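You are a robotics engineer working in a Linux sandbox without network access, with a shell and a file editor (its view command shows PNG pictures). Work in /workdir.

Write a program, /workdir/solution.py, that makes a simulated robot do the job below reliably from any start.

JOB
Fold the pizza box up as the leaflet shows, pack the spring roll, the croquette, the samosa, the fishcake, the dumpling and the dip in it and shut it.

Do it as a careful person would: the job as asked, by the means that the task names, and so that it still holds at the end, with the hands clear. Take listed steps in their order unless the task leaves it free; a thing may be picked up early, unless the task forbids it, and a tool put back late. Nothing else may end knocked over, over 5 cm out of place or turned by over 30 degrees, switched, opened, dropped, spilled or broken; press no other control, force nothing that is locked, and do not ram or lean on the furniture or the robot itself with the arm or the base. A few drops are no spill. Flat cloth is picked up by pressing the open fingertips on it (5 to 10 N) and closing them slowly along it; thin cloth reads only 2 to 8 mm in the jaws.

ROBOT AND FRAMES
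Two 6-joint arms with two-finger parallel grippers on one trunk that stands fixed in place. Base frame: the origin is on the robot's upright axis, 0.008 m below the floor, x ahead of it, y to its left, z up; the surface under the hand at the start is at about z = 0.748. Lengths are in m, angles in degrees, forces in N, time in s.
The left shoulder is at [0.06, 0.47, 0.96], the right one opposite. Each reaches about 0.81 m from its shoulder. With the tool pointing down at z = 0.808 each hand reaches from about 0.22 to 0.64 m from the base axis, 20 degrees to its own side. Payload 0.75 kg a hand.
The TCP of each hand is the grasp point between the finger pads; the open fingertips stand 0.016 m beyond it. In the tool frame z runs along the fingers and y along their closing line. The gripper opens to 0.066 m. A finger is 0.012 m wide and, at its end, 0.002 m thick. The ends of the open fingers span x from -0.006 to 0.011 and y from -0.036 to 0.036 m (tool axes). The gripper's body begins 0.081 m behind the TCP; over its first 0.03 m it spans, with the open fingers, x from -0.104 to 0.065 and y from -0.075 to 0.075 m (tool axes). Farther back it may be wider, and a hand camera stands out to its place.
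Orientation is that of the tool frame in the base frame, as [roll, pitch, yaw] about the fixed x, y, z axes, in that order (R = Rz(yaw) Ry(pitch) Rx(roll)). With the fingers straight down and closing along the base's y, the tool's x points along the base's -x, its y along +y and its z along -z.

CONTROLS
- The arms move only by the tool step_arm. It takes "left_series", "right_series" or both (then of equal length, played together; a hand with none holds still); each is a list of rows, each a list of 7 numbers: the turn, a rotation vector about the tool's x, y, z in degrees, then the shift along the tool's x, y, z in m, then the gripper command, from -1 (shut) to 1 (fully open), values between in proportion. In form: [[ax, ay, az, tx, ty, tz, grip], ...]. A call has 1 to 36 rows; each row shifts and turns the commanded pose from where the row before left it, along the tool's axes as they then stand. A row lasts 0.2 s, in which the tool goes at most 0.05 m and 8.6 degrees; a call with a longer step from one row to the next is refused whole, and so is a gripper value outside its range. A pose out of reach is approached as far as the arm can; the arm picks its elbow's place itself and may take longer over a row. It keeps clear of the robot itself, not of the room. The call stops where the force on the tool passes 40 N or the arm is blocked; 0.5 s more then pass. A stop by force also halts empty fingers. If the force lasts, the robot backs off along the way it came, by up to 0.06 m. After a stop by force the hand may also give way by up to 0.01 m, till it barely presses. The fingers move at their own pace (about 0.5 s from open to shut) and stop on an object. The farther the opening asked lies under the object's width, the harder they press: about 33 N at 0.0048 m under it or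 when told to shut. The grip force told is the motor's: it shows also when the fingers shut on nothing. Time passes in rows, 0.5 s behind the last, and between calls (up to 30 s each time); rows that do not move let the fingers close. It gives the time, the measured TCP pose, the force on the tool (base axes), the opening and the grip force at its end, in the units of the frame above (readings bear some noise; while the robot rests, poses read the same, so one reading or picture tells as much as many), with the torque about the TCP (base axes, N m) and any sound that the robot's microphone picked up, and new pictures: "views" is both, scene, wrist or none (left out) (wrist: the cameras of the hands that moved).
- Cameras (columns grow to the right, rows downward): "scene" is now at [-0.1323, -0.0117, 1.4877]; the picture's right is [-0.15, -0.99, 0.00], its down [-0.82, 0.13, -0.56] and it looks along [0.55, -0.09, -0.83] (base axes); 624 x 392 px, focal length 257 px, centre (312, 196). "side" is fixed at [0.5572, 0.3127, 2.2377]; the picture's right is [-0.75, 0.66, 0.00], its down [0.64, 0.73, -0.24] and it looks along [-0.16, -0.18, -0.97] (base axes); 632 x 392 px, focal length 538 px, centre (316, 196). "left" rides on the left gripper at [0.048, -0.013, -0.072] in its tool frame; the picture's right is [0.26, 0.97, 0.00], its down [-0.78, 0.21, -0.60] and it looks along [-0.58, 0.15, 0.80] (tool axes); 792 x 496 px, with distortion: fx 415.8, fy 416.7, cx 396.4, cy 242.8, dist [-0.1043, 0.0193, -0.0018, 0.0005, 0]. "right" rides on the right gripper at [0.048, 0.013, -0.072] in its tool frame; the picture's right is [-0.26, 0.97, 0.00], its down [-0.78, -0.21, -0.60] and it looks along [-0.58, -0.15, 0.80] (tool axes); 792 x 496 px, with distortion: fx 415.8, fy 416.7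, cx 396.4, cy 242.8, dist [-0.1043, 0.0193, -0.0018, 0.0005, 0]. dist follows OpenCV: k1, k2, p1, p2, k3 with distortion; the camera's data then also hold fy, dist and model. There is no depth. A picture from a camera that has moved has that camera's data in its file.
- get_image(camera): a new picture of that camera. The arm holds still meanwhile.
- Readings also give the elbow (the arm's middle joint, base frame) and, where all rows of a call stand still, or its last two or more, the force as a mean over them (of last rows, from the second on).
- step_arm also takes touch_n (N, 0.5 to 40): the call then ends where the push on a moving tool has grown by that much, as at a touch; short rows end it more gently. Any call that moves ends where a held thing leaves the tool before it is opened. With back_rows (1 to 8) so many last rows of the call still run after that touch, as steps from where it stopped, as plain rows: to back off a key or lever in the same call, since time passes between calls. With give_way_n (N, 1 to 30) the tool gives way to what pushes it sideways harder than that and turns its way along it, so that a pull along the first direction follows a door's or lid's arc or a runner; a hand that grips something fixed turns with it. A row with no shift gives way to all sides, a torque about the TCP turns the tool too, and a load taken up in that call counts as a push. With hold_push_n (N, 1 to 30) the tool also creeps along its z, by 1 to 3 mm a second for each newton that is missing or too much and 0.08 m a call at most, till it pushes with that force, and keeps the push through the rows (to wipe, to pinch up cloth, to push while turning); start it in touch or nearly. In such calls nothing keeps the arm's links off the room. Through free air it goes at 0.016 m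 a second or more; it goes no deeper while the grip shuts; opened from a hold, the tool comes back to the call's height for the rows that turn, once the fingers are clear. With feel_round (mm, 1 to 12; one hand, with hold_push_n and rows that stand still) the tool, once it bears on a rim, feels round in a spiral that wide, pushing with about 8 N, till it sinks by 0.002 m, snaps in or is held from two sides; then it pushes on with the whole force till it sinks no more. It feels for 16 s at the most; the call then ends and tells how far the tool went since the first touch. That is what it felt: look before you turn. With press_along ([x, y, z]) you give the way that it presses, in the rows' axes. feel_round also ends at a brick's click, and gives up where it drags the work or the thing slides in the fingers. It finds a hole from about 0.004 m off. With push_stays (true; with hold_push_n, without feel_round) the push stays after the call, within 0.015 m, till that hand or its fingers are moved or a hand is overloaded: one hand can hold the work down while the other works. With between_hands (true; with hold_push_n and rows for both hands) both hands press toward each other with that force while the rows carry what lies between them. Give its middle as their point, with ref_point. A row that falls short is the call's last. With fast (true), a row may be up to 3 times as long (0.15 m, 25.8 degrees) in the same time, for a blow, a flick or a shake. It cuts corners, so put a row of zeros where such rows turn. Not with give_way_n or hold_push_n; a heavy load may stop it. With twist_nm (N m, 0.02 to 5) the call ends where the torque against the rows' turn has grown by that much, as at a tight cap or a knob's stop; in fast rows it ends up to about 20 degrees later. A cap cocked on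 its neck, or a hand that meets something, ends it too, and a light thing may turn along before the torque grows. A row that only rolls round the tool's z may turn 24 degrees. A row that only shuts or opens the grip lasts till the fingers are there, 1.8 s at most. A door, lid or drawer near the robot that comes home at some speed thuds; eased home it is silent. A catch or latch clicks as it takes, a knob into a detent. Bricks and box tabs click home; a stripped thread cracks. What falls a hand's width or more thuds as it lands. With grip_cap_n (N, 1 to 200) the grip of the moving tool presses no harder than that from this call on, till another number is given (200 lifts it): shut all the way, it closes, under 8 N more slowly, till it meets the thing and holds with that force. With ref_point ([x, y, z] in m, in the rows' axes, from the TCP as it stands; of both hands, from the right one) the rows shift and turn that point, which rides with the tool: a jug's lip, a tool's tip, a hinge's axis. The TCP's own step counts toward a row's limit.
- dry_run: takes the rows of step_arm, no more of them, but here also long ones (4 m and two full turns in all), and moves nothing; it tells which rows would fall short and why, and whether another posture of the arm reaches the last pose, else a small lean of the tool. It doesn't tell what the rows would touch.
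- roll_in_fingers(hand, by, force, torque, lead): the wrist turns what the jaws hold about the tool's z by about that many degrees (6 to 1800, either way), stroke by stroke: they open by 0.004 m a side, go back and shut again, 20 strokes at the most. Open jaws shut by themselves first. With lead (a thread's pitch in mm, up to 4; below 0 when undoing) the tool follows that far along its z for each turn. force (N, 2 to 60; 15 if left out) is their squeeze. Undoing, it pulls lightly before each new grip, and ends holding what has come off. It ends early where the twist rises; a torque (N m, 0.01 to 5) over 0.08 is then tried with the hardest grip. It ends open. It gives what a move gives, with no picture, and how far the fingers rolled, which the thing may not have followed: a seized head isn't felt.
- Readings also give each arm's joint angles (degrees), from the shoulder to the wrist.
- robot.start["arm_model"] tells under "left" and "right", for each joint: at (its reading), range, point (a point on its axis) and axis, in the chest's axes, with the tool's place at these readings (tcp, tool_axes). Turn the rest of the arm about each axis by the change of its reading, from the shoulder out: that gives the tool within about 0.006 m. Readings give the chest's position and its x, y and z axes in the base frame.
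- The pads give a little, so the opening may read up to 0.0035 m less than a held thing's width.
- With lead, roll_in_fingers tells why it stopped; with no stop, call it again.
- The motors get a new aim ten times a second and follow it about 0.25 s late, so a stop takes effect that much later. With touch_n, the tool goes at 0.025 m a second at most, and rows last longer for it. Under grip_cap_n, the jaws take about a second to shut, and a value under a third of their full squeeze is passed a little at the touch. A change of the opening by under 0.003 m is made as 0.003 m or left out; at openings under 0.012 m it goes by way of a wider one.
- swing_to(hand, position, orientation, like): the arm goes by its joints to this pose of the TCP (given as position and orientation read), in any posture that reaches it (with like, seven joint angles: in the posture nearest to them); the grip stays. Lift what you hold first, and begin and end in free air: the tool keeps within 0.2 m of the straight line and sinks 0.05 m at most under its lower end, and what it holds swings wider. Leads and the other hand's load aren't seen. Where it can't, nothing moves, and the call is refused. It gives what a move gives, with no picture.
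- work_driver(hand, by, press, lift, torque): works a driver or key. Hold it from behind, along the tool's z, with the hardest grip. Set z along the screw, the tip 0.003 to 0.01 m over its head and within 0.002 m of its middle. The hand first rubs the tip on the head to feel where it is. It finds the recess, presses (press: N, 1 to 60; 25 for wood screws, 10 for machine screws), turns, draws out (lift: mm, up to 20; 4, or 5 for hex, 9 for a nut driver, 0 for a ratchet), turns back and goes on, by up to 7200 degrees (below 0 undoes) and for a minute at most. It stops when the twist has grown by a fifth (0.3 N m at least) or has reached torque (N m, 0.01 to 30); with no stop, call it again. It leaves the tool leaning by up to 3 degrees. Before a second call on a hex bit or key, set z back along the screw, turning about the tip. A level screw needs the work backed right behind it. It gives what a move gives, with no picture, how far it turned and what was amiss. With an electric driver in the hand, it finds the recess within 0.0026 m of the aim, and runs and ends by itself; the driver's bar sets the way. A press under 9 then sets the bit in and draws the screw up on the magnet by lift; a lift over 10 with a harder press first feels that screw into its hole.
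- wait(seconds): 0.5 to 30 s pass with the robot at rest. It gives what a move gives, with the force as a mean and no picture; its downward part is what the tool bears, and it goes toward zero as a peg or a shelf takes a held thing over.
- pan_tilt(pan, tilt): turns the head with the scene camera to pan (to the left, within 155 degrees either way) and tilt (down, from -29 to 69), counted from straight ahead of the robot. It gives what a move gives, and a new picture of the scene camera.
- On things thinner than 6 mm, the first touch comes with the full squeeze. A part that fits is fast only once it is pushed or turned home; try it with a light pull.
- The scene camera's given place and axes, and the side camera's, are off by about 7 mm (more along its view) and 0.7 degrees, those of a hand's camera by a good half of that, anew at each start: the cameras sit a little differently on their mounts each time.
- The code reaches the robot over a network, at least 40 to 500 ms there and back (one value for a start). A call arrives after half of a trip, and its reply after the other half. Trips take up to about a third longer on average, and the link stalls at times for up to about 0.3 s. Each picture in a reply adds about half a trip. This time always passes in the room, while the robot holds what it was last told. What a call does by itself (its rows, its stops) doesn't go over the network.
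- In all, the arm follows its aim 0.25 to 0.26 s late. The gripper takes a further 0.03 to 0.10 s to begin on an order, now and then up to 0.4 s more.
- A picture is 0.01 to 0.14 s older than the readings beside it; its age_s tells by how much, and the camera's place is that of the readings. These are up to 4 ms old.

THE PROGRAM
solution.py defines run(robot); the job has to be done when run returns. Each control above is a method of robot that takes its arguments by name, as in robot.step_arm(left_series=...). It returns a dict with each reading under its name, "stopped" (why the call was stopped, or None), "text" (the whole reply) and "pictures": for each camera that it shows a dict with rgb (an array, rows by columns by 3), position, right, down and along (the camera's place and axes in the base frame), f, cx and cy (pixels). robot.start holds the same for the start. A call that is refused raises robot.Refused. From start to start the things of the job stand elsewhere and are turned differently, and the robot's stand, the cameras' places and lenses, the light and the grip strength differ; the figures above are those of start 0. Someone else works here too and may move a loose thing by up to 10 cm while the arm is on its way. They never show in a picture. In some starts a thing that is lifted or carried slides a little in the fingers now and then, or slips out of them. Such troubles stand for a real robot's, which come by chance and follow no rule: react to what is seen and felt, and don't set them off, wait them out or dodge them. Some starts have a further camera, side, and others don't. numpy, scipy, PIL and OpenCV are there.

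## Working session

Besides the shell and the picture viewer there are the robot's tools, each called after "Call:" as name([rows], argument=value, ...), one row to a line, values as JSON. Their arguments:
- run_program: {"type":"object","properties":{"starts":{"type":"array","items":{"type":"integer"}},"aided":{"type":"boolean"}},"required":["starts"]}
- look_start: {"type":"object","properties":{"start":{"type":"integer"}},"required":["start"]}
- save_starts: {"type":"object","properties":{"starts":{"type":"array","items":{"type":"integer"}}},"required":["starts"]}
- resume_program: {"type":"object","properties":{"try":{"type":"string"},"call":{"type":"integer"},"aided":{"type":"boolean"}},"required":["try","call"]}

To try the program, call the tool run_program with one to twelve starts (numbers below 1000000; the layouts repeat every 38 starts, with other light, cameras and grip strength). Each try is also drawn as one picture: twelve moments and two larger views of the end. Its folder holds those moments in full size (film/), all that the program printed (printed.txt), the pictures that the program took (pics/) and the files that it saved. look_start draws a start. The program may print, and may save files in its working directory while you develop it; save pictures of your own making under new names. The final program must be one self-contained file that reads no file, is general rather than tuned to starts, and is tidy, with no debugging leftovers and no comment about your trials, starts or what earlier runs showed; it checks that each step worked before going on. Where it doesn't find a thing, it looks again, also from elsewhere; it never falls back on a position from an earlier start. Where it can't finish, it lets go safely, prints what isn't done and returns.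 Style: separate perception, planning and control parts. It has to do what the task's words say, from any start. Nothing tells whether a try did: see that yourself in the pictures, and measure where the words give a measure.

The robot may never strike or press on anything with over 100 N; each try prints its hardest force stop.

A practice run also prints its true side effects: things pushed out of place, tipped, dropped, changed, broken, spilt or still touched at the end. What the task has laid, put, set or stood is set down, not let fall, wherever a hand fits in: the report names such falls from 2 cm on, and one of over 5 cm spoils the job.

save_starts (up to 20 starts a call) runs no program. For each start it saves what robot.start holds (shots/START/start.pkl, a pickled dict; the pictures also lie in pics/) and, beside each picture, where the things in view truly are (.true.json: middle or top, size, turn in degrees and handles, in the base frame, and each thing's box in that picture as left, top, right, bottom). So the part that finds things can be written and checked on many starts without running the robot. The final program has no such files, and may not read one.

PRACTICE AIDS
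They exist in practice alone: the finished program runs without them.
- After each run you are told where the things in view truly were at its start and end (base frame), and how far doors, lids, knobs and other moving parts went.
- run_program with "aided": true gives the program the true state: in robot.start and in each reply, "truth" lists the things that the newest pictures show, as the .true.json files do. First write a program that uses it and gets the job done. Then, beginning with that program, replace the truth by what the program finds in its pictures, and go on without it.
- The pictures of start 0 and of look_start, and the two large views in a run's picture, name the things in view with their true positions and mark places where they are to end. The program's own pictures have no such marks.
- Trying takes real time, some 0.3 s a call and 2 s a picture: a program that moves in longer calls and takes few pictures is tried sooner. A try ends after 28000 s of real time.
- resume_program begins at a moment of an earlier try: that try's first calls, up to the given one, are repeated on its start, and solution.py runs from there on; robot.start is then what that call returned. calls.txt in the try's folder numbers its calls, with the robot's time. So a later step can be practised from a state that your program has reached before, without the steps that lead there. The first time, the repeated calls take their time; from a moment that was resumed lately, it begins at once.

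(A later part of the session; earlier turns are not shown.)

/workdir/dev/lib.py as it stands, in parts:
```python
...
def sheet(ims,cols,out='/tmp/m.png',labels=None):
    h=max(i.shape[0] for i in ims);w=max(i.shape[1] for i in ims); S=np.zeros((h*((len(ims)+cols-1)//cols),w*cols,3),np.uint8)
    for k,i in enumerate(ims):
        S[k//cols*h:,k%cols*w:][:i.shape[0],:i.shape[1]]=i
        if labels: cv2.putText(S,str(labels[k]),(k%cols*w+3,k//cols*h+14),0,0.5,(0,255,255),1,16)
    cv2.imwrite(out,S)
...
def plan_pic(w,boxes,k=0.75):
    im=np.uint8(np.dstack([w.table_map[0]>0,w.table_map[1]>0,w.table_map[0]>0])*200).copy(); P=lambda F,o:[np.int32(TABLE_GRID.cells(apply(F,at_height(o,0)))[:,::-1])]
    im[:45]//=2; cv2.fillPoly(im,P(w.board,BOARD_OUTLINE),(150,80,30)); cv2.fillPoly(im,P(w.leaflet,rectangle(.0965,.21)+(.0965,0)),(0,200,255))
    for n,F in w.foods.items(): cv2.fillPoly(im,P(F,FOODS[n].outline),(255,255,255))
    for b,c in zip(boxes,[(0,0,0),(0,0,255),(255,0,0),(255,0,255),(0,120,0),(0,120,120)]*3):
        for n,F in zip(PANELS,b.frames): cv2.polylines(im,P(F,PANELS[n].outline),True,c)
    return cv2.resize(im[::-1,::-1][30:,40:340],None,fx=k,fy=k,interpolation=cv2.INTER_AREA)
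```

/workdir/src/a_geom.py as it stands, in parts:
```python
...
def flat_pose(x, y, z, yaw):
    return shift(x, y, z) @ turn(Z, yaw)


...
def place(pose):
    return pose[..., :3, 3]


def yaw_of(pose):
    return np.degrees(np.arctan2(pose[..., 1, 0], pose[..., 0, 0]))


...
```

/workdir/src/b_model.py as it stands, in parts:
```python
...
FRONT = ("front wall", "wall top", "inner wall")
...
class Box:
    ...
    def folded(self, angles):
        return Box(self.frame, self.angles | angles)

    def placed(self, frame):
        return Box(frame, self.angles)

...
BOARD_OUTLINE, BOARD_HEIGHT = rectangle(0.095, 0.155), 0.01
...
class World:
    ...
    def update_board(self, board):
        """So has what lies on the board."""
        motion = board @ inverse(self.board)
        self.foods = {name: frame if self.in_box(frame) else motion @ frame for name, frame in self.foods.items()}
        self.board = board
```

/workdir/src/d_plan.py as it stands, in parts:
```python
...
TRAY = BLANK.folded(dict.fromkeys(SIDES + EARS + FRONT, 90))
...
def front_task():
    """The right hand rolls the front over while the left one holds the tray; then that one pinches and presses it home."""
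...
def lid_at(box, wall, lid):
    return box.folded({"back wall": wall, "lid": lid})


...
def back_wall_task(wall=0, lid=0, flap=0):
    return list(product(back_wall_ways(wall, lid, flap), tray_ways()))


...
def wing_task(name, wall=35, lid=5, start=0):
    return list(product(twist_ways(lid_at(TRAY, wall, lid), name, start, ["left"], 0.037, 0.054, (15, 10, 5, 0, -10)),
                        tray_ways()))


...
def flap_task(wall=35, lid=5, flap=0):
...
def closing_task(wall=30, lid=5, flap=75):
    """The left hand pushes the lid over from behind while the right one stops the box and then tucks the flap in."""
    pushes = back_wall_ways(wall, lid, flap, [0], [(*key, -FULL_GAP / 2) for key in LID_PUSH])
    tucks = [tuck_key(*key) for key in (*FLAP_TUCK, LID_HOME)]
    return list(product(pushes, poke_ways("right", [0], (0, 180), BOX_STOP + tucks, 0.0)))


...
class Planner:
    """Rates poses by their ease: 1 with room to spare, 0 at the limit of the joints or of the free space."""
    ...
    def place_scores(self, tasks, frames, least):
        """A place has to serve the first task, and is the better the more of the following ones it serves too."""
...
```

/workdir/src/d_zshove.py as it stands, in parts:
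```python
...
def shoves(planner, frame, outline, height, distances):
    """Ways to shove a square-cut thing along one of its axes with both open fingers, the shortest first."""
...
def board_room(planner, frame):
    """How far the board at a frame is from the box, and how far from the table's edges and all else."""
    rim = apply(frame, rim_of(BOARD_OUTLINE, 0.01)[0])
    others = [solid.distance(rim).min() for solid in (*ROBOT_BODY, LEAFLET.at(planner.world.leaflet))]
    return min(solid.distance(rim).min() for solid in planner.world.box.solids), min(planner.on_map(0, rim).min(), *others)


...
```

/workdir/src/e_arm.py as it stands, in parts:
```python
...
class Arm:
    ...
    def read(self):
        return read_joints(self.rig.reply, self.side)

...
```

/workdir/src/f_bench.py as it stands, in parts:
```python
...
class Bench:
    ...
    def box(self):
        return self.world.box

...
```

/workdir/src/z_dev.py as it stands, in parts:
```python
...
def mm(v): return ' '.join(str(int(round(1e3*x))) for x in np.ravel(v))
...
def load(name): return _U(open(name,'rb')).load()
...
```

```bash
cd /workdir && cat dev/lib.py; sed -n 400,545p src/c_see.py; sed -n 40,124p src/i_food.py; cat src/j_shut.py
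```

```text
import pickle,json,glob,sys,time,os
for f in sorted(glob.glob('/workdir/src/[a-y]_*.py')): exec(compile(open(f).read(),f,'exec'))
np.set_printoptions(precision=3,suppress=True,linewidth=200)
def things(s):
    T={}
    for f in glob.glob(f'/workdir/shots/{s}/pics/*.true.json'):
        for t in json.load(open(f))['things']: T[t['name']]=t
    return T
def overlay(view,world,eye=None,names=PARTS,scale=1.0):
    eye=view.eye if eye is None else eye; im=np.clip(view.colour[...,::-1]*view.calibration.gains[view.camera][::-1]*190,0,255).astype(np.uint8).copy(); im[view.hidden,0]=110
    e=match_edges(view,eye,world,names,0.002,3); uv=view.project(moved(part_frames(world)[e.parts],e.points),eye); im=cv2.resize(im,None,fx=scale,fy=scale,interpolation=cv2.INTER_AREA)
    for p,w in zip((uv+0.5)*scale-0.5,e.weights): cv2.circle(im,np.int32(p*16).tolist(),20,(0,0,255) if w==0 else (0,255,0) if w==1 else (255,255,0),-1,16,4)
    return im
def sheet(ims,cols,out='/tmp/m.png',labels=None):
    h=max(i.shape[0] for i in ims);w=max(i.shape[1] for i in ims); S=np.zeros((h*((len(ims)+cols-1)//cols),w*cols,3),np.uint8)
    for k,i in enumerate(ims):
        S[k//cols*h:,k%cols*w:][:i.shape[0],:i.shape[1]]=i
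        if labels: cv2.putText(S,str(labels[k]),(k%cols*w+3,k//cols*h+14),0,0.5,(0,255,255),1,16)
    cv2.imwrite(out,S)
exec(compile(open('/workdir/src/z_dev.py').read(),'/workdir/src/z_dev.py','exec'))
def rundir(n): return sorted(glob.glob(f'/workdir/runs/{n}*'))[0] if '_' not in str(n) else '/workdir/runs/%s_start%s'%tuple(n.split('_'))
def revive(d,l,cal):
    v=View.__new__(View); v.camera=l['camera']; v.calibration=cal; v.picture=l['picture']|{'rgb':cv2.imread(d+'/'+l['picture']['file'])[...,::-1]}; v.joints=l['joints']; v.gaps=l['gaps']; v.hidden=v.robot_mask()
    colour=cv2.GaussianBlur(v.picture["rgb"].astype(np.float32),(0,0),1.0)+3; v.colour=colour/np.percentile(colour[...,0][~v.hidden],80); return v
def offline_world(s):
    f,b,l,m,foods=pickle.load(open('/workdir/dev/worlds.pkl','rb'))[s]; w=World(Box(f),b,l); w.table_map=m; w.foods=foods; return w
def plan_pic(w,boxes,k=0.75):
    im=np.uint8(np.dstack([w.table_map[0]>0,w.table_map[1]>0,w.table_map[0]>0])*200).copy(); P=lambda F,o:[np.int32(TABLE_GRID.cells(apply(F,at_height(o,0)))[:,::-1])]
    im[:45]//=2; cv2.fillPoly(im,P(w.board,BOARD_OUTLINE),(150,80,30)); cv2.fillPoly(im,P(w.leaflet,rectangle(.0965,.21)+(.0965,0)),(0,200,255))
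    for n,F in w.foods.items(): cv2.fillPoly(im,P(F,FOODS[n].outline),(255,255,255))
    for b,c in zip(boxes,[(0,0,0),(0,0,255),(255,0,0),(255,0,255),(0,120,0),(0,120,120)]*3):
        for n,F in zip(PANELS,b.frames): cv2.polylines(im,P(F,PANELS[n].outline),True,c)
    return cv2.resize(im[::-1,::-1][30:,40:340],None,fx=k,fy=k,interpolation=cv2.INTER_AREA)
    return edges


def calibrate(views, fingers, world, reaches):
    """Fits the joints' offsets, the cameras' mounts and the things' places to all views together."""
    calibration = views[0].calibration
    spread = np.r_[np.tile(OFFSET_SPREAD, 2), np.tile(MOUNT_SPREAD, 2), 2 * MOUNT_SPREAD,
                   np.tile([0.05, 0.05, 10], 3), 0.02]

    def adopt(x):
        calibration.offsets = dict(zip(HANDS, x[:12].reshape(2, 6)))
        calibration.mounts = dict(zip(CAMERAS, x[12:30].reshape(3, 6)))
        box, board, leaflet = [frame @ flat_pose(dx, dy, x[39], yaw) for frame, (dx, dy, yaw)
                               in zip((world.box.frame, world.board, world.leaflet), x[30:39].reshape(3, 3))]
        return World(Box(box), board, leaflet)

    def errors(x):
        frames, parts = part_frames(adopt(x)), [x / spread]
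        for view, edges in zip(views, matches):
            off = softened(misfit(view, view.eye, frames, edges), reach / 3) * reach / 3
            parts.append(off * edges.weights * (4 if view.camera == "scene" else 2) / np.sqrt(len(off) + 20))
        for side in HANDS:
            view = next(view for view in views if view.camera == side)
            eye = CAMERA_MOUNT[side] @ step_pose(calibration.mounts[side])
            parts.append(softened(misfit(view, eye, SAME[None], fingers[side]), 2))
        return np.concatenate(parts)

    for reach in reaches:
        matches = [match_edges(view, view.eye, world, PARTS, 0, reach / (3 if view.camera == "scene" else 1))
                   for view in views]
        start = np.concatenate([*calibration.offsets.values(), *calibration.mounts.values(), np.zeros(10)])
        world = adopt(least_squares(errors, start, x_scale=spread, max_nfev=8, method="lm").x)
    return world


# ===========================================================================
# Perception: following the box as it is folded and moved
# ===========================================================================

def contrast(views, guesses, names, every):
    """For a stack of guessed boxes, how plainly the views show edges round the named panels."""
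    chosen = np.flatnonzero(np.isin(RIM_PARTS, [PARTS.index(name) for name in names]))[::every]
    frames = guesses.frames[:, RIM_PARTS[chosen]]
    spots = moved(frames, RIM_POINTS[chosen])
    along, outward = [moved(frames, way, 0) for way in (np.cross(Z, RIM_OUTWARD[chosen]), RIM_OUTWARD[chosen])]
    total = 0
    for view in views:
        pixels, normals = view.across(spots, along, outward, view.eye)
        step = normals * (1 + 0.005 * view.pixels_a_metre(spots, view.eye))[..., None]
        inner, outer = view.colours(pixels - step), view.colours(pixels + step)
        edge = np.clip(np.maximum((outer - inner) @ NOT_CARD, abs((outer - inner) @ BRIGHT)), 0, 0.5)
        total += np.nansum(edge - np.clip(inner @ NOT_CARD - 0.4, 0, 0.5), -1)
    return total


def search_place(views, box, names, metres, degrees):
    offsets = np.arange(-metres, metres + 0.001, 0.006)
    x, y = np.reshape(np.meshgrid(offsets, offsets), (2, -1))
    found = []
    for yaw in range(-degrees, degrees + 1, max(degrees // 25, 2)):
        frames = box.frame @ flat_pose(x, y, 0, yaw)
        scores = contrast(views, box.placed(frames), names, 4)
        found.append((scores.max(), frames[scores.argmax()]))
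    return box.placed(max(found, key=lambda pair: pair[0])[1])


def search_angles(views, box, ranges):
    """Tries the angles in the ranges, crease by crease; creases that lie close one after another are tried together."""
    chains = [chain for chain in (FRONT, BACK) if set(chain) <= set(ranges)]
    for group in chains + [[name] for name in PANELS if name in ranges and name not in sum(chains, ())]:
        angles = np.array(list(product(*[np.arange(ranges[name][0], ranges[name][1] + 1, max(2.0, 4 * len(group) - 6))
                                         for name in group])))
        scores = contrast(views, box.folded(dict(zip(group, angles.T))), carried_by(group), len(group))
        box = box.folded(dict(zip(group, angles[scores.argmax()])))
    return box


def fit_box(views, world, box, names):
    """Fits the box's place and the named creases to the edges in the views, as the first view's hand has it.

    Gives the box, the share of its outline that was found, and for each crease the length of edge that bears it out.
    """
    play = np.array([0.25, 0.25, 0.25, 0.002, 0.002, 0.002])
    spread = np.r_[0.01, 0.01, 3, [8] * len(names), play * (1, 1, 1, 0.25, 0.25, 0.25), np.tile(play, len(views) - 1)]
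    eyes = [view.eye for view in views]

    def unpack(x):
        angles = {name: box.angles[name] + change for name, change in zip(names, x[3:])}
        guess = box.placed(box.frame @ flat_pose(x[0], x[1], 0, x[2])).folded(angles)
        steps = x[3 + len(names):].reshape(-1, 6)
        return World(guess, world.board, world.leaflet), [eye @ step_pose(step) for eye, step in zip(eyes, steps)]

    def match(x, metres):
        guess, looks = unpack(x)
        matches = [match_edges(view, eye, guess, PANELS, metres, 2) for view, eye in zip(views, looks)]
        scales = [0.7 + metres / 4 * view.pixels_a_metre(moved(guess.box.frames[edges.parts], edges.points), eye)
                  for view, eye, edges in zip(views, looks, matches)]
        return matches, np.concatenate(scales), np.concatenate([edges.weights for edges in matches])

    def offsets(x):
        guess, looks = unpack(x)
        return np.concatenate([misfit(view, eye, guess.box.frames, edges) for view, eye, edges in zip(views, looks, matches)])

    x = np.zeros(len(spread))
    for metres in 0.008, 0.005, 0.003:
        matches, scales, weights = match(x, metres)
        x = least_squares(lambda x: np.r_[softened(offsets(x), scales) * weights * 0.7, x / spread], x,
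                          x_scale=spread, max_nfev=6).x
    parts = np.concatenate([edges.parts for edges in matches])
    votes = np.where((weights > 0) & (abs(offsets(x)) < 2.2 * scales), 1, -1)
    support = {name: 0.006 * votes[np.isin(parts, [PARTS.index(part) for part in carried_by([name])])].sum() for name in names}
    return unpack(x)[0].box, (votes > 0).sum() / (len(votes) + 15), support


def near_present(box, names, within):
    return {name: (max(box.angles[name] - within, 0), box.angles[name] + within) for name in names}


def track_box(views, world, ranges):
    """The box as the views show it, the creases named in ranges being sought anew; raises if they leave it in doubt."""
    def fit(metres, degrees, sought=ranges, handicap=0.0):
        guess = search_place(views, world.box, set(PANELS) - carried_by(sought), metres, degrees)
        box, share, support = fit_box(views, world, search_angles(views, guess, sought), loose)
        return box, share - handicap, support

    lid_is_up = sum(world.box.angles[name] for name in BACK) > 10
    loose = [name for name in PANELS if name in ranges or lid_is_up and name in BACK]
    fits = [fit(0, 0), fit(0.018, 6)]
    if "front wall" in ranges:  # it may have fallen back flat
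        fits.append(fit(0.018, 6, dict.fromkeys(FRONT, (0, 12))))
    if lid_is_up and "lid" not in ranges:  # it may have been brushed
        fits.append(fit(0.018, 6, ranges | near_present(world.box, BACK, 30), 0.05))
    for enough, degrees in (0.7, 40), (0.6, 100):
        if max(share for _, share, _ in fits) < enough:
            fits.append(fit(0.132, degrees))
    box, share, support = max(fits, key=lambda found: found[1])
    if share < 0.6:
        raise Setback("the box was not seen clearly")
    for name in set(ranges) - set(FRONT[1:]):
        if support[name] < 0.04:
            raise Setback(f"the {name} was not seen clearly")
    return box


                bench.travel(arm, forward(arm.side, q), FULL_GAP)
                views += bench.rig.views([arm.side])
        found = search(views, [name], solids=world.solids())
        if found:
            break
    found = found or search(views, FOODS, solids=bench.box.solids)
    world.foods |= {food: world.on_surface(frame) for food, frame in found.items()}
    if name not in found:
        raise Setback(f"the {name} was not found")


def pick(arm, name, pose):
    """Takes a food softly; tells whether it sits well in the jaws."""
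    arm.move(pose @ shift(z=-0.04), gap=width_of(name) + 0.018)
    arm.settle()
    arm.move(pose, metres=0.008)
    dbg('pick lag',mm(place(arm.hand)-place(pose))) #DBG
    if not arm.is_held_up(0.007):
        arm.settle(0.002, LIGHT_TOUCH)
        arm.ease_off(LIGHT_TOUCH)
        arm.stay(4, gap=0, squeeze=FOOD_SQUEEZE)
        arm.shut(FOOD_SQUEEZE)
        fsnap(arm,name) #DBG
        if -0.005 < arm.gap - FOODS[name].gap < 0.008:
            return True
    arm.let_go(width_of(name) + 0.018)
    arm.back_off(0.07)
    return False


def set_down(arm, pose):
    arm.move(shift(z=0.012) @ pose, metres=0.012)
    arm.settle(0.003)
    arm.move(shift(z=0.001) @ pose, metres=0.004)
    dbg('place lag',mm(place(arm.hand)-place(arm.aim)),'g%.1f'%(arm.gap*1e3)) #DBG
    arm.carrying = False
    arm.stay(4, gap=arm.gap + 0.012)
    arm.back_off(0.055, metres=0.012)
    arm.move(pose @ FOOD_HOVER, gap=FULL_GAP)


def carry(world, arm, stage, path):
    """Takes the held food to the stage's goal; if it slips out or the arm is held up, its place is left unknown."""
    start = world.foods.pop(stage.name)
    arm.carrying = True
    try:
        arm.move(path[0], metres=0.012)
        arm.take_bearings()
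        arm.move(*path[1:], path[-1], shift(z=0.024) @ stage.goal @ stage.grip, degrees=6)
        set_down(arm, stage.goal @ stage.grip)
        world.foods[stage.name] = stage.goal
    except Setback:
        arm.carrying = False
        arm.move(*[shift(z=path[0, 2, 3] - arm.aim[2, 3]) @ arm.aim] * 5)
        if abs(arm.gap - FOODS[stage.name].gap) < 0.008:
            arm.move(path[0])
            set_down(arm, start @ stage.grip)


def move_food(bench, stage):
    world, name, arm = bench.world, stage.name, bench.arms[stage.side]
    dbg('stage',name,stage.side,'tilt',round(np.degrees(np.arccos(-stage.grip[2,2]))),'merit %.2f'%stage.merit,mm(place(world.foods[name])),'->',mm(place(stage.goal))) #DBG
    bench.rest(bench.arms[OTHER[stage.side]])
    bench.travel(arm, world.foods[name] @ stage.grip @ FOOD_HOVER, FULL_GAP)
    if not sight_food(bench, arm, name):
        return
    path = FoodPlanner(bench.planner, name).carry_path(world.foods[name], stage, margin=-1)
    if path is not None and pick(arm, name, world.foods[name] @ stage.grip):
        carry(world, arm, stage, path)
        if name in world.foods:
            sight_food(bench, arm, name)
        bench.look(arm)


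def pack(bench, name):
    def is_packed():
        return name in bench.world.foods and FoodPlanner(bench.planner, name).is_home()

    for _ in attempts(is_packed, f"the {name} did not get into the box", 8):
        if name in bench.world.foods:
            move_food(bench, stage_toward(bench.planner, name))
        else:
            seek_food(bench, name)


# ===========================================================================
# Control: shutting the box
# ===========================================================================

def push_lid_over(bench, push, stop):
    """While the box is stopped from the front, one finger stands the back wall up and the other one tips the lid.

    Tells whether the wings went in; if not, the lid is let back.
    """
    pusher, stopper = bench.arms[push.side], bench.arms[stop.side]
    pose, backward = partial(push.pose, bench.box), bench.box.frame[:3, 1]
    stops = stop.pose(bench.box, *np.transpose(BOX_STOP))
    bench.travel(stopper, stops[0], 0)
    stopper.move(stops[1])
    stopper.settle()
    stopper.move(stops[2], metres=0.005)
    bench.doubt = dict.fromkeys(BACK, (0, 70))
    pusher.move(*pose(*np.transpose(behind_lid(*rounded_angles(bench.box, LID))))[1:-1], gap=0, squeeze=FULL_SQUEEZE)
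    pusher.settle()
    snap('left','scene') #DBG
    pusher.move(pose(0.185, 0.006, -48), *pose(*np.transpose(BACK_WALL_PUSH))[:-1], metres=0.008)
    stopper.stay(2, push=3 * backward, finger=0)
    snap('left','scene') #DBG
    for share in np.linspace(0, 1, 5)[1:]:
        key = np.add(np.multiply(BACK_WALL_PUSH[-2], 1 - share), np.multiply(LID_PUSH[0], share))
        pusher.move(*[pose(*key, -share * FULL_GAP / 2)] * 2, gap=share * FULL_GAP)
        snap('left','scene') #DBG
    path = pose(*np.transpose(LID_PUSH), -FULL_GAP / 2)
    pusher.move(path[1], metres=0.003, push=-4 * backward, finger=pusher.finger_toward(-Z))
    snap('left','scene') #DBG
    pusher.move(path[2], degrees=2)
    snap('left','scene') #DBG
    pusher.move(path[3], degrees=1, push=0)
    dbg('pusher lag',mm(pusher.lag)) #DBG
    stopper.stay(2, push=0)
    stopper.move(stops[1], stops[0] @ shift(z=-0.02))
    if pusher.lag < 0.012:
        stopper.move(stop.pose(bench.box, *tuck_key(*FLAP_TUCK[0])) @ shift(z=-0.03), gap=FULL_GAP)
        bench.expect({"back wall": 90, "lid": 64})
        bench.doubt = {"lid": (25, 80)}
        bench.look(stopper, roam=False)
        if bench.box.angles["lid"] > 50:
            return True
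    pusher.move(path[1], path[0], degrees=4)
    bench.doubt = dict.fromkeys(BACK, (0, 70)) | dict.fromkeys((*WINGS, "lid flap"), (40, 110))
    leave_lid(bench, push)
    return False


def tuck_flap(bench, way):
    """One finger brings the lid down while the other pushes the flap in, the farther the more often it meets the wall."""
    arm = bench.arms[way.side]

    def lead(keys, **options):
        for lid, lean, gap in keys:
            arm.move(*[way.pose(bench.box, *tuck_key(lid, lean, gap, **options))] * 3,
                     gap=gap, squeeze=FULL_SQUEEZE, metres=0.005, degrees=3)
            snap('right','scene') #DBG

    lead(FLAP_TUCK[:1])
    arm.settle()
    lead(FLAP_TUCK[1:2])
    for reach in 0.164, 0.157, 0.15:
        lead(FLAP_TUCK[2:4], reach=reach)
        if not arm.is_held_up(0.005):
            lead(FLAP_TUCK[4:])
            return
    raise Setback("the flap does not go in behind the front wall")


def press_lid_home(bench, way):
    arm = bench.arms[way.side]
    arm.move(way.pose(bench.box, *tuck_key(*LID_HOME)), metres=0.005, degrees=3, gap=LID_HOME[2])
    arm.press(-6 * Z, arm.finger_toward(Z))
    bench.rig.wait(30)
    snap('right','scene') #DBG
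    arm.stay(2, push=0)
    arm.back_off(0.09, metres=0.008)


def lid_opening(box):
    return 180 - sum(box.angles[name] for name in BACK)


def shut_box(bench):
    for attempt in attempts(lambda: lid_opening(bench.box) < 3.3, "the lid does not stay shut"):
        ranges = {"back wall": (40, 92), "lid": (20, 96)}
        if lid_opening(bench.box) < 12:  # the flap is still inside
            stop, = bench.get_ready(lid_press_task())
            bench.doubt = ranges
            press_lid_home(bench, stop)
        else:
            bench.doubt = {"lid flap": (30, 100)} if attempt else {}
            push, stop = bench.get_ready(closing_task(*rounded_angles(bench.box, LID)))
            if not push_lid_over(bench, push, stop):
                fold_wings(bench)
                bring_box_near(bench)
                continue
            bench.doubt = ranges
            tuck_flap(bench, stop)
            press_lid_home(bench, stop)
            bench.arms[push.side].back_off(0.08, metres=0.01)
        bench.expect(dict.fromkeys(LID + WINGS, 90))
        bench.stand_back(bench.arms[stop.side])
```

```bash
cd /workdir && cat > /tmp/a.py <<'E'
exec(open('/workdir/dev/lib.py').read())
ds={int(d.split('start')[1].split('/')[0]):os.path.dirname(d) for d in sorted(glob.glob('/workdir/runs/*/ck_0.pkl')) if d.split('/')[3]>'085'}
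S=[91,395,129,271,81,96]; ims=[]
for s in S:
    n,b=load(ds[s]+'/ck_0.pkl'); w=b.world; print(s,ds[s],mm(place(w.box.frame)),round(yaw_of(w.box.frame)),'board',mm(place(w.board)),round(yaw_of(w.board)),'leaf',mm(place(w.leaflet)),round(yaw_of(w.leaflet)))
    ims.append(plan_pic(w,[w.box],1.5))
sheet(ims,3,labels=S)
E
rm -f /tmp/m.png; OMP_NUM_THREADS=1 python3 /tmp/a.py
```

```text
91 /workdir/runs/094_start91 625 278 734 -24 board 419 -112 732 40 leaf 791 119 732 -44
395 /workdir/runs/101_start395 624 278 744 -24 board 420 -111 742 40 leaf 792 119 742 -44
129 /workdir/runs/094_start129 632 208 748 -24 board 427 -182 747 40 leaf 799 48 747 -43
271 /workdir/runs/094_start271 641 303 747 -58 board 476 -104 745 170 leaf 834 117 745 -42
81 /workdir/runs/090_start81 642 303 731 -58 board 477 -104 729 170 leaf 834 118 729 -42
96 /workdir/runs/094_start96 395 357 746 -12 board 447 -68 744 40 leaf 606 409 744 -2
```

View /tmp/m.png

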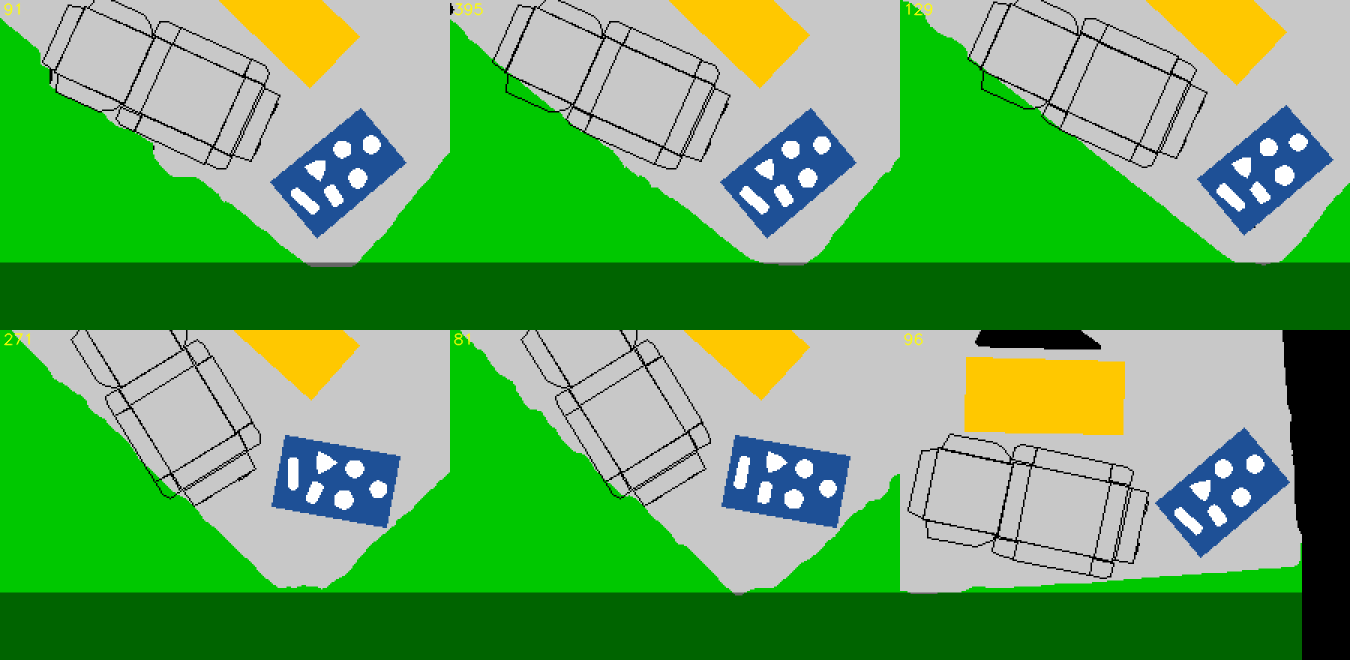

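```bash
cd /workdir && cat > /tmp/a.py <<'E'
exec(open('/workdir/dev/lib.py').read())
ds={int(d.split('start')[1].split('/')[0]):os.path.dirname(d) for d in sorted(glob.glob('/workdir/runs/*/ck_0.pkl')) if d.split('/')[3]>'085'}
def best(P,board):
    world=copy(P.world); world.update_board(board); out=[]
    for box,task in (TRAY.folded(dict.fromkeys(FRONT, 0)), front_task()), (lid_at(TRAY, 30, 5), closing_task()),(TRAY,back_wall_task()),(lid_at(TRAY,35,5),wing_task('far wing')),(lid_at(TRAY,35,5),wing_task('near wing')),(lid_at(TRAY,35,5),flap_task()):
        world.box=box.placed(world.box.frame); Q=Planner(world,P.calibration); now=world.box.frame
        x,y,yaw=np.reshape(np.meshgrid(np.arange(0.25,0.6,0.0125),np.arange(-0.15,0.3,0.0125),np.arange(-64,49,8)),(3,-1)); F=flat_pose(x,y,now[2,3],yaw)
        sc=np.concatenate([Q.place_scores([task],F[i:i+1000],-0.15) for i in range(0,len(F),1000)])/3; i=sc.argmax()
        out.append('%.2f@%d,%d,%d(%d)'%(sc[i],100*x[i],100*y[i],yaw[i],(sc>0.12).sum()))
    return ' '.join(out)
for s in map(int,sys.argv[1:]):
    n,b=load(ds[s]+'/ck_0.pkl'); w=b.world; P=Planner(w,b.rig.calibration); print(s,'home',np.round(board_room(P,w.board),3),best(P,w.board),flush=True)
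    for sh in shoves(P,w.board,BOARD_OUTLINE,0.004,(0.035,0.08,0.12,0.16,0.2)):
        r=board_room(P,sh.goal); print(s,sh.side,mm(place(sh.goal)-place(w.board)),np.round(r,3),best(P,sh.goal) if min(r)>-0.04 and r[0]>0.005 else '',flush=True)
E
(OMP_NUM_THREADS=1 python3 /tmp/a.py 96 129 > /tmp/o1 &  OMP_NUM_THREADS=1 python3 /tmp/a.py 91 81 > /tmp/o2; wait); cat /tmp/o1 /tmp/o2
```

```text
96 home [0.023 0.02 ] -inf@25,-15,-64(0) -inf@25,-15,-64(0) 0.70@38,23,8(37) 0.70@37,23,8(45) 0.70@40,23,0(56) 0.70@37,23,8(55)
96 right 27 23 0 [0.    0.041] 
96 right -23 27 0 [0.001 0.031] 
96 left 23 -27 0 [ 0.047 -0.011] 0.37@33,28,-16(2) 0.66@32,20,-8(4) 0.70@32,20,-16(95) 0.70@32,20,-16(119) 0.70@32,20,-16(153) 0.70@32,20,-16(171)
96 right 61 52 0 [0.    0.064] 
96 right -52 61 0 [0.    0.006] 
96 left 52 -61 0 [ 0.074 -0.047] 
96 right 92 78 0 [0.    0.053] 
96 right -78 92 0 [ 0.    -0.024] 
96 left 78 -92 0 [ 0.099 -0.08 ] 
96 right 122 103 0 [0.    0.026] 
96 right -103 122 0 [ 0.    -0.046] 
96 right 103 -122 0 [ 0.124 -0.113] 
96 right -129 153 0 [ 0.    -0.068] 
96 right 129 -153 0 [ 0.148 -0.148] 
129 home [0.077 0.007] -inf@25,-15,-64(0) 0.04@48,10,-16(0) 0.70@57,5,-8(203) 0.70@55,7,8(117) 0.70@57,5,-16(290) 0.70@57,5,-16(260)
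129 right 27 22 0 [0.046 0.042] -inf@25,-15,-64(0) -inf@25,-15,-64(0) 0.70@58,8,0(68) 0.47@53,13,8(26) 0.70@58,8,-16(131) 0.70@58,8,-8(102)
129 right -22 27 0 [0.062 0.008] -inf@25,-15,-64(0) -0.11@47,11,-16(0) 0.70@57,5,-8(192) 0.70@55,7,16(117) 0.70@57,5,-16(270) 0.70@57,5,-16(245)
129 right -27 -22 0 [0.109 0.028] -inf@25,-15,-64(0) 0.69@47,8,-16(13) 0.70@55,1,24(357) 0.70@53,1,40(267) 0.70@53,1,40(506) 0.70@56,1,-16(427)
129 right 22 -27 0 [0.09  0.008] -inf@25,-15,-64(0) 0.53@48,8,-8(6) 0.70@57,5,-8(222) 0.70@55,7,8(123) 0.70@55,5,-24(327) 0.70@57,5,-16(291)
129 right 61 51 0 [0.005 0.044] -inf@25,-15,-64(0) -inf@25,-15,-64(0) 0.18@53,16,-8(2) -0.10@52,16,0(0) 0.70@52,16,-16(16) 0.67@52,16,-16(9)
129 right -51 61 0 [ 0.062 -0.004] -inf@25,-15,-64(0) -inf@25,-15,-64(0) 0.70@57,5,-8(192) 0.70@55,7,8(117) 0.70@57,5,-16(259) 0.70@57,5,-16(239)
129 right -61 -51 0 [ 0.149 -0.003] -inf@25,-15,-64(0) 0.70@52,-1,0(129) 0.70@52,-2,8(580) 0.70@52,-4,48(498) 0.70@52,-4,48(835) 0.70@52,-2,-24(655)
129 right 51 -61 0 [0.109 0.046] -inf@25,-15,-64(0) 0.69@48,6,0(34) 0.70@52,5,-8(302) 0.70@46,6,0(178) 0.70@53,3,-24(443) 0.70@56,3,-16(394)
129 right 92 77 0 [0.    0.008] 
129 right -77 92 0 [ 0.062 -0.041] 
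129 right -92 -77 0 [ 0.185 -0.043] 
129 right 77 -92 0 [0.126 0.053] -inf@25,-15,-64(0) 0.69@51,3,0(103) 0.70@45,2,8(436) 0.70@43,2,16(301) 0.70@56,1,-16(607) 0.70@56,1,-16(561)
129 right 123 103 0 [0. 0.] 
129 right -103 123 0 [ 0.062 -0.081] 
129 right -123 -103 0 [ 0.222 -0.083] 
129 right 103 -123 0 [0.143 0.046] -inf@25,-15,-64(0) 0.70@40,0,-16(242) 0.70@36,-2,-32(649) 0.70@41,-2,24(527) 0.70@35,-3,-32(920) 0.70@35,-3,-32(807)
129 right 153 129 0 [0. 0.] 
129 right -129 153 0 [ 0.062 -0.12 ] 
129 right -153 -129 0 [ 0.258 -0.121] 
129 right 129 -153 0 [0.161 0.02 ] -0.11@37,0,-24(0) 0.70@32,-11,-16(472) 0.70@32,-11,-16(931) 0.70@32,-9,-8(832) 0.70@32,-11,-16(1301) 0.70@32,-11,-16(1065)
91 home [0.076 0.07 ] -inf@25,-15,-64(0) -inf@25,-15,-64(0) 0.64@46,17,-16(39) 0.28@48,20,0(12) 0.67@46,17,-16(65) 0.67@46,17,-16(57)
91 right 27 22 0 [0.044 0.084] -inf@25,-15,-64(0) -inf@25,-15,-64(0) 0.30@46,20,-16(1) -0.00@48,21,0(0) 0.37@46,20,-16(6) 0.34@46,20,-16(6)
91 right -22 27 0 [0.061 0.042] -inf@25,-15,-64(0) -inf@25,-15,-64(0) 0.38@56,12,-8(29) 0.27@55,12,8(11) 0.42@56,12,-8(42) 0.39@56,12,-8(38)
91 right -27 -22 0 [0.107 0.043] -0.04@48,22,-32(0) -0.03@45,13,-16(0) 0.70@53,10,0(144) 0.70@51,12,8(82) 0.70@55,7,-24(193) 0.70@53,10,0(170)
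91 left 22 -27 0 [0.088 0.069] -0.05@48,20,-64(0) -inf@25,-15,-64(0) 0.70@46,16,-16(60) 0.52@50,16,0(17) 0.70@46,16,-24(96) 0.70@46,16,-16(84)
91 right 62 51 0 [0.004 0.045] 
91 right -51 62 0 [ 0.062 -0.004] -inf@25,-15,-64(0) -inf@25,-15,-64(0) 0.40@56,13,-8(25) 0.27@55,12,8(8) 0.42@56,12,-8(29) 0.39@56,12,-8(26)
91 right -62 -51 0 [ 0.148 -0.005] 0.32@50,18,-40(2) 0.69@43,12,-16(19) 0.70@51,5,8(296) 0.70@51,3,40(221) 0.70@53,2,-24(398) 0.70@53,2,-16(330)
91 right 51 -62 0 [0.108 0.059] -0.02@50,23,-16(0) 0.49@45,13,-16(3) 0.70@50,12,-8(120) 0.70@46,13,-8(61) 0.70@55,10,-24(173) 0.70@48,12,-16(155)
91 right 92 77 0 [0.    0.009] 
91 right -77 92 0 [ 0.062 -0.043] 
91 right -92 -77 0 [ 0.184 -0.044] 
91 right 77 -92 0 [0.126 0.054] 0.21@50,20,-40(1) 0.49@45,11,-8(26) 0.70@43,10,0(221) 0.70@43,10,0(143) 0.70@55,7,-24(292) 0.70@43,10,0(269)
91 right 123 102 0 [0. 0.] 
91 right -102 123 0 [ 0.062 -0.081] 
91 right -123 -102 0 [ 0.22  -0.083] 
91 right 102 -123 0 [0.143 0.042] 0.42@46,20,-24(4) 0.70@42,10,-16(75) 0.70@45,6,16(359) 0.70@40,5,16(243) 0.70@35,3,-48(426) 0.70@35,3,-40(406)
91 right 154 128 0 [0. 0.] 
91 right -128 154 0 [ 0.062 -0.119] 
91 right -154 -128 0 [ 0.256 -0.122] 
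91 right 128 -154 0 [0.161 0.034] 0.42@46,20,-24(7) 0.70@32,-2,-8(196) 0.70@32,-3,-16(541) 0.70@32,-3,-16(458) 0.70@32,-3,-16(697) 0.70@32,-3,-16(650)
81 home [0.046 0.017] -inf@25,-15,-64(0) -inf@25,-15,-64(0) 0.59@50,17,-8(9) 0.28@50,18,0(2) 0.59@50,17,-8(12) 0.59@50,17,-8(12)
81 right -34 6 0 [ 0.046 -0.   ] -inf@25,-15,-64(0) -inf@25,-15,-64(0) 0.53@48,18,-8(4) 0.05@48,18,0(0) 0.58@48,18,-8(11) 0.58@48,18,-8(11)
81 left -6 -34 0 [ 0.07  -0.016] 0.11@48,20,-64(0) -0.04@43,15,-16(0) 0.70@45,15,-8(58) 0.70@45,15,-8(29) 0.70@45,15,-8(101) 0.70@45,15,-8(90)
81 right 34 -6 0 [0.046 0.034] 0.03@31,0,-8(0) 0.54@31,0,-8(1) 0.61@50,17,-8(11) 0.33@48,18,8(3) 0.64@50,17,-8(15) 0.64@50,17,-8(15)
81 right 6 34 0 [0.022 0.049] -inf@25,-15,-64(0) -inf@25,-15,-64(0) -0.06@51,20,-8(0) -inf@25,-15,-64(0) -0.06@51,20,-8(0) -0.06@51,20,-8(0)
81 right -79 14 0 [ 0.046 -0.028] -inf@25,-15,-64(0) -inf@25,-15,-64(0) 0.26@50,17,-8(2) 0.05@48,18,0(0) 0.47@48,18,-16(5) 0.42@48,18,-16(5)
81 right 79 -14 0 [0.046 0.018] 0.58@33,2,-8(13) 0.70@33,-4,-8(59) 0.70@32,-4,-16(77) 0.70@32,-4,-16(60) 0.70@32,-4,-16(93) 0.70@32,-4,-16(92)
81 right 14 79 0 [0.    0.076] 
81 right -118 22 0 [ 0.06  -0.051] 
81 right 118 -22 0 [0.055 0.   ] 0.58@35,1,-16(29) 0.70@36,-8,-8(223) 0.70@33,-6,-16(326) 0.70@33,-6,-16(270) 0.70@33,-6,-16(429) 0.70@33,-6,-16(413)
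81 right 22 118 0 [0.    0.076] 
81 right -157 29 0 [ 0.087 -0.079] 
81 right 157 -29 0 [0.061 0.   ] 0.58@35,1,-16(32) 0.70@40,-12,-8(530) 0.70@40,-12,0(686) 0.70@40,-12,0(601) 0.70@37,-11,-16(908) 0.70@37,-11,-16(906)
81 right 29 157 0 [0.    0.063] 
81 right -197 36 0 [ 0.117 -0.108] 
81 right 197 -36 0 [0.064 0.   ] 0.58@35,1,-16(32) 0.70@41,-15,-8(884) 0.70@41,-15,-8(1119) 0.70@41,-15,-8(1023) 0.70@40,-13,-16(1502) 0.70@38,-12,-24(1430)
81 right 36 197 0 [0.   0.04] 
```

```bash
cd /workdir && cat > /tmp/a.py <<'E'
import json,glob,os
def things(s):
    T={}
    for f in glob.glob(f'/workdir/shots/{s}/pics/*.true.json'):
        for t in json.load(open(f))['things']: T[t['name']]=t
    return T
for L in 15,5,20:
    for s in sorted(int(d) for d in os.listdir('/workdir/shots') if d.isdigit() and int(d)%38==L):
        T=things(s); print(L,s,*[(n,T[n].get('centre'),T[n].get('yaw')) for n in ('pizza box','chopping board') if n in T])
E
python3 /tmp/a.py; ls -d runs/*start{15,53,357,433,43,347,20,58} 2>/dev/null | tail -12
```

```text
15 15 ('pizza box', [0.563, 0.196, 0.733], -25.0) ('chopping board', [0.357, -0.191, 0.736], -140.0)
15 53 ('pizza box', [0.345, 0.194, 0.751], 20.0) ('chopping board', [0.473, -0.226, 0.755], -95.0)
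15 91 ('pizza box', [0.626, 0.273, 0.734], -25.0) ('chopping board', [0.42, -0.114, 0.737], -140.0)
15 129 ('pizza box', [0.633, 0.203, 0.749], -25.0) ('chopping board', [0.427, -0.184, 0.752], -140.0)
15 167 ('pizza box', [0.626, 0.274, 0.738], -25.0) ('chopping board', [0.42, -0.114, 0.742], -140.0)
15 205 ('pizza box', [0.626, 0.273, 0.745], -25.0) ('chopping board', [0.42, -0.114, 0.749], -140.0)
15 243 ('pizza box', [0.626, 0.273, 0.734], -25.0) ('chopping board', [0.42, -0.114, 0.738], -140.0)
15 281 ('pizza box', [0.626, 0.274, 0.742], -25.0) ('chopping board', [0.42, -0.114, 0.745], -140.0)
5 5 ('pizza box', [0.336, 0.27, 0.734], -13.0) ('chopping board', [0.511, -0.133, 0.737], -145.0)
5 43 ('pizza box', [0.386, 0.22, 0.751], -13.0)
5 119 ('pizza box', [0.336, 0.27, 0.745], -13.0) ('chopping board', [0.511, -0.133, 0.749], -145.0)
5 157 ('pizza box', [0.336, 0.27, 0.738], -13.0) ('chopping board', [0.511, -0.133, 0.742], -145.0)
5 195 ('pizza box', [0.336, 0.27, 0.741], -13.0) ('chopping board', [0.511, -0.133, 0.744], -145.0)
5 233 ('pizza box', [0.336, 0.27, 0.737], -13.0) ('chopping board', [0.511, -0.133, 0.741], -145.0)
5 271 ('pizza box', [0.636, 0.309, 0.748], -58.0) ('chopping board', [0.475, -0.099, 0.752], 170.0)
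20 20 ('pizza box', [0.358, 0.299, 0.733], -13.0) ('chopping board', [0.406, -0.125, 0.736], -141.0)
20 58 ('pizza box', [0.358, 0.299, 0.737], -13.0) ('chopping board', [0.406, -0.125, 0.74], -141.0)
20 96 ('pizza box', [0.405, 0.352, 0.749], -13.0) ('chopping board', [0.453, -0.072, 0.753], -141.0)
20 134 ('pizza box', [0.358, 0.299, 0.733], -13.0) ('chopping board', [0.406, -0.125, 0.737], -141.0)
20 172 ('pizza box', [0.358, 0.299, 0.741], -13.0) ('chopping board', [0.406, -0.125, 0.744], -141.0)
20 210 ('pizza box', [0.405, 0.352, 0.75], -13.0) ('chopping board', [0.453, -0.072, 0.754], -141.0)
20 248 ('pizza box', [0.358, 0.299, 0.737], -13.0) ('chopping board', [0.406, -0.125, 0.741], -141.0)
20 286 ('pizza box', [0.358, 0.299, 0.739], -13.0) ('chopping board', [0.406, -0.125, 0.743], -141.0)
runs/057_start15
runs/081_start15
runs/081_start20
runs/085_start15
runs/085_start20
runs/094_start43
runs/094_start53
runs/100_start347
```

Call:
save_starts(starts=[3815,3853,3891,3929,3967,4005,4043,4081,3805,3843,3881,3919,3957,3995,3820,3858,3896,3934,3972,4010])

```text
shots/3815: start.pkl, pics/000_scene.true.json, pics/000_right.true.json, pics/000_left.true.json, pics/000_side.true.json
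shots/3853: start.pkl, pics/000_scene.true.json, pics/000_right.true.json, pics/000_left.true.json, pics/000_side.true.json
shots/3891: start.pkl, pics/000_scene.true.json, pics/000_right.true.json, pics/000_left.true.json, pics/000_side.true.json
shots/3929: start.pkl, pics/000_scene.true.json, pics/000_right.true.json, pics/000_left.true.json, pics/000_side.true.json
shots/3967: start.pkl, pics/000_scene.true.json, pics/000_right.true.json, pics/000_left.true.json, pics/000_side.true.json
shots/4005: start.pkl, pics/000_scene.true.json, pics/000_right.true.json, pics/000_left.true.json, pics/000_side.true.json
shots/4043: start.pkl, pics/000_scene.true.json, pics/000_right.true.json, pics/000_left.true.json, pics/000_side.true.json
shots/4081: start.pkl, pics/000_scene.true.json, pics/000_right.true.json, pics/000_left.true.json, pics/000_side.true.json
shots/3805: start.pkl, pics/000_scene.true.json, pics/000_right.true.json, pics/000_left.true.json, pics/000_side.true.json
shots/3843: start.pkl, pics/000_scene.true.json, pics/000_right.true.json, pics/000_left.true.json, pics/000_side.true.json
shots/3881: start.pkl, pics/000_scene.true.json, pics/000_right.true.json, pics/000_left.true.json, pics/000_side.true.json
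shots/3919: start.pkl, pics/000_scene.true.json, pics/000_right.true.json, pics/000_left.true.json, pics/000_side.true.json
shots/3957: start.pkl, pics/000_scene.true.json, pics/000_right.true.json, pics/000_left.true.json, pics/000_side.true.json
shots/3995: start.pkl, pics/000_scene.true.json, pics/000_right.true.json, pics/000_left.true.json, pics/000_side.true.json
shots/3820: start.pkl, pics/000_scene.true.json, pics/000_right.true.json, pics/000_left.true.json, pics/000_side.true.json
shots/3858: start.pkl, pics/000_scene.true.json, pics/000_right.true.json, pics/000_left.true.json, pics/000_side.true.json
shots/3896: start.pkl, pics/000_scene.true.json, pics/000_right.true.json, pics/000_left.true.json, pics/000_side.true.json
shots/3934: start.pkl, pics/000_scene.true.json, pics/000_right.true.json, pics/000_left.true.json, pics/000_side.true.json
shots/3972: start.pkl, pics/000_scene.true.json, pics/000_right.true.json, pics/000_left.true.json, pics/000_side.true.json
shots/4010: start.pkl, pics/000_scene.true.json, pics/000_right.true.json, pics/000_left.true.json, pics/000_side.true.json
```

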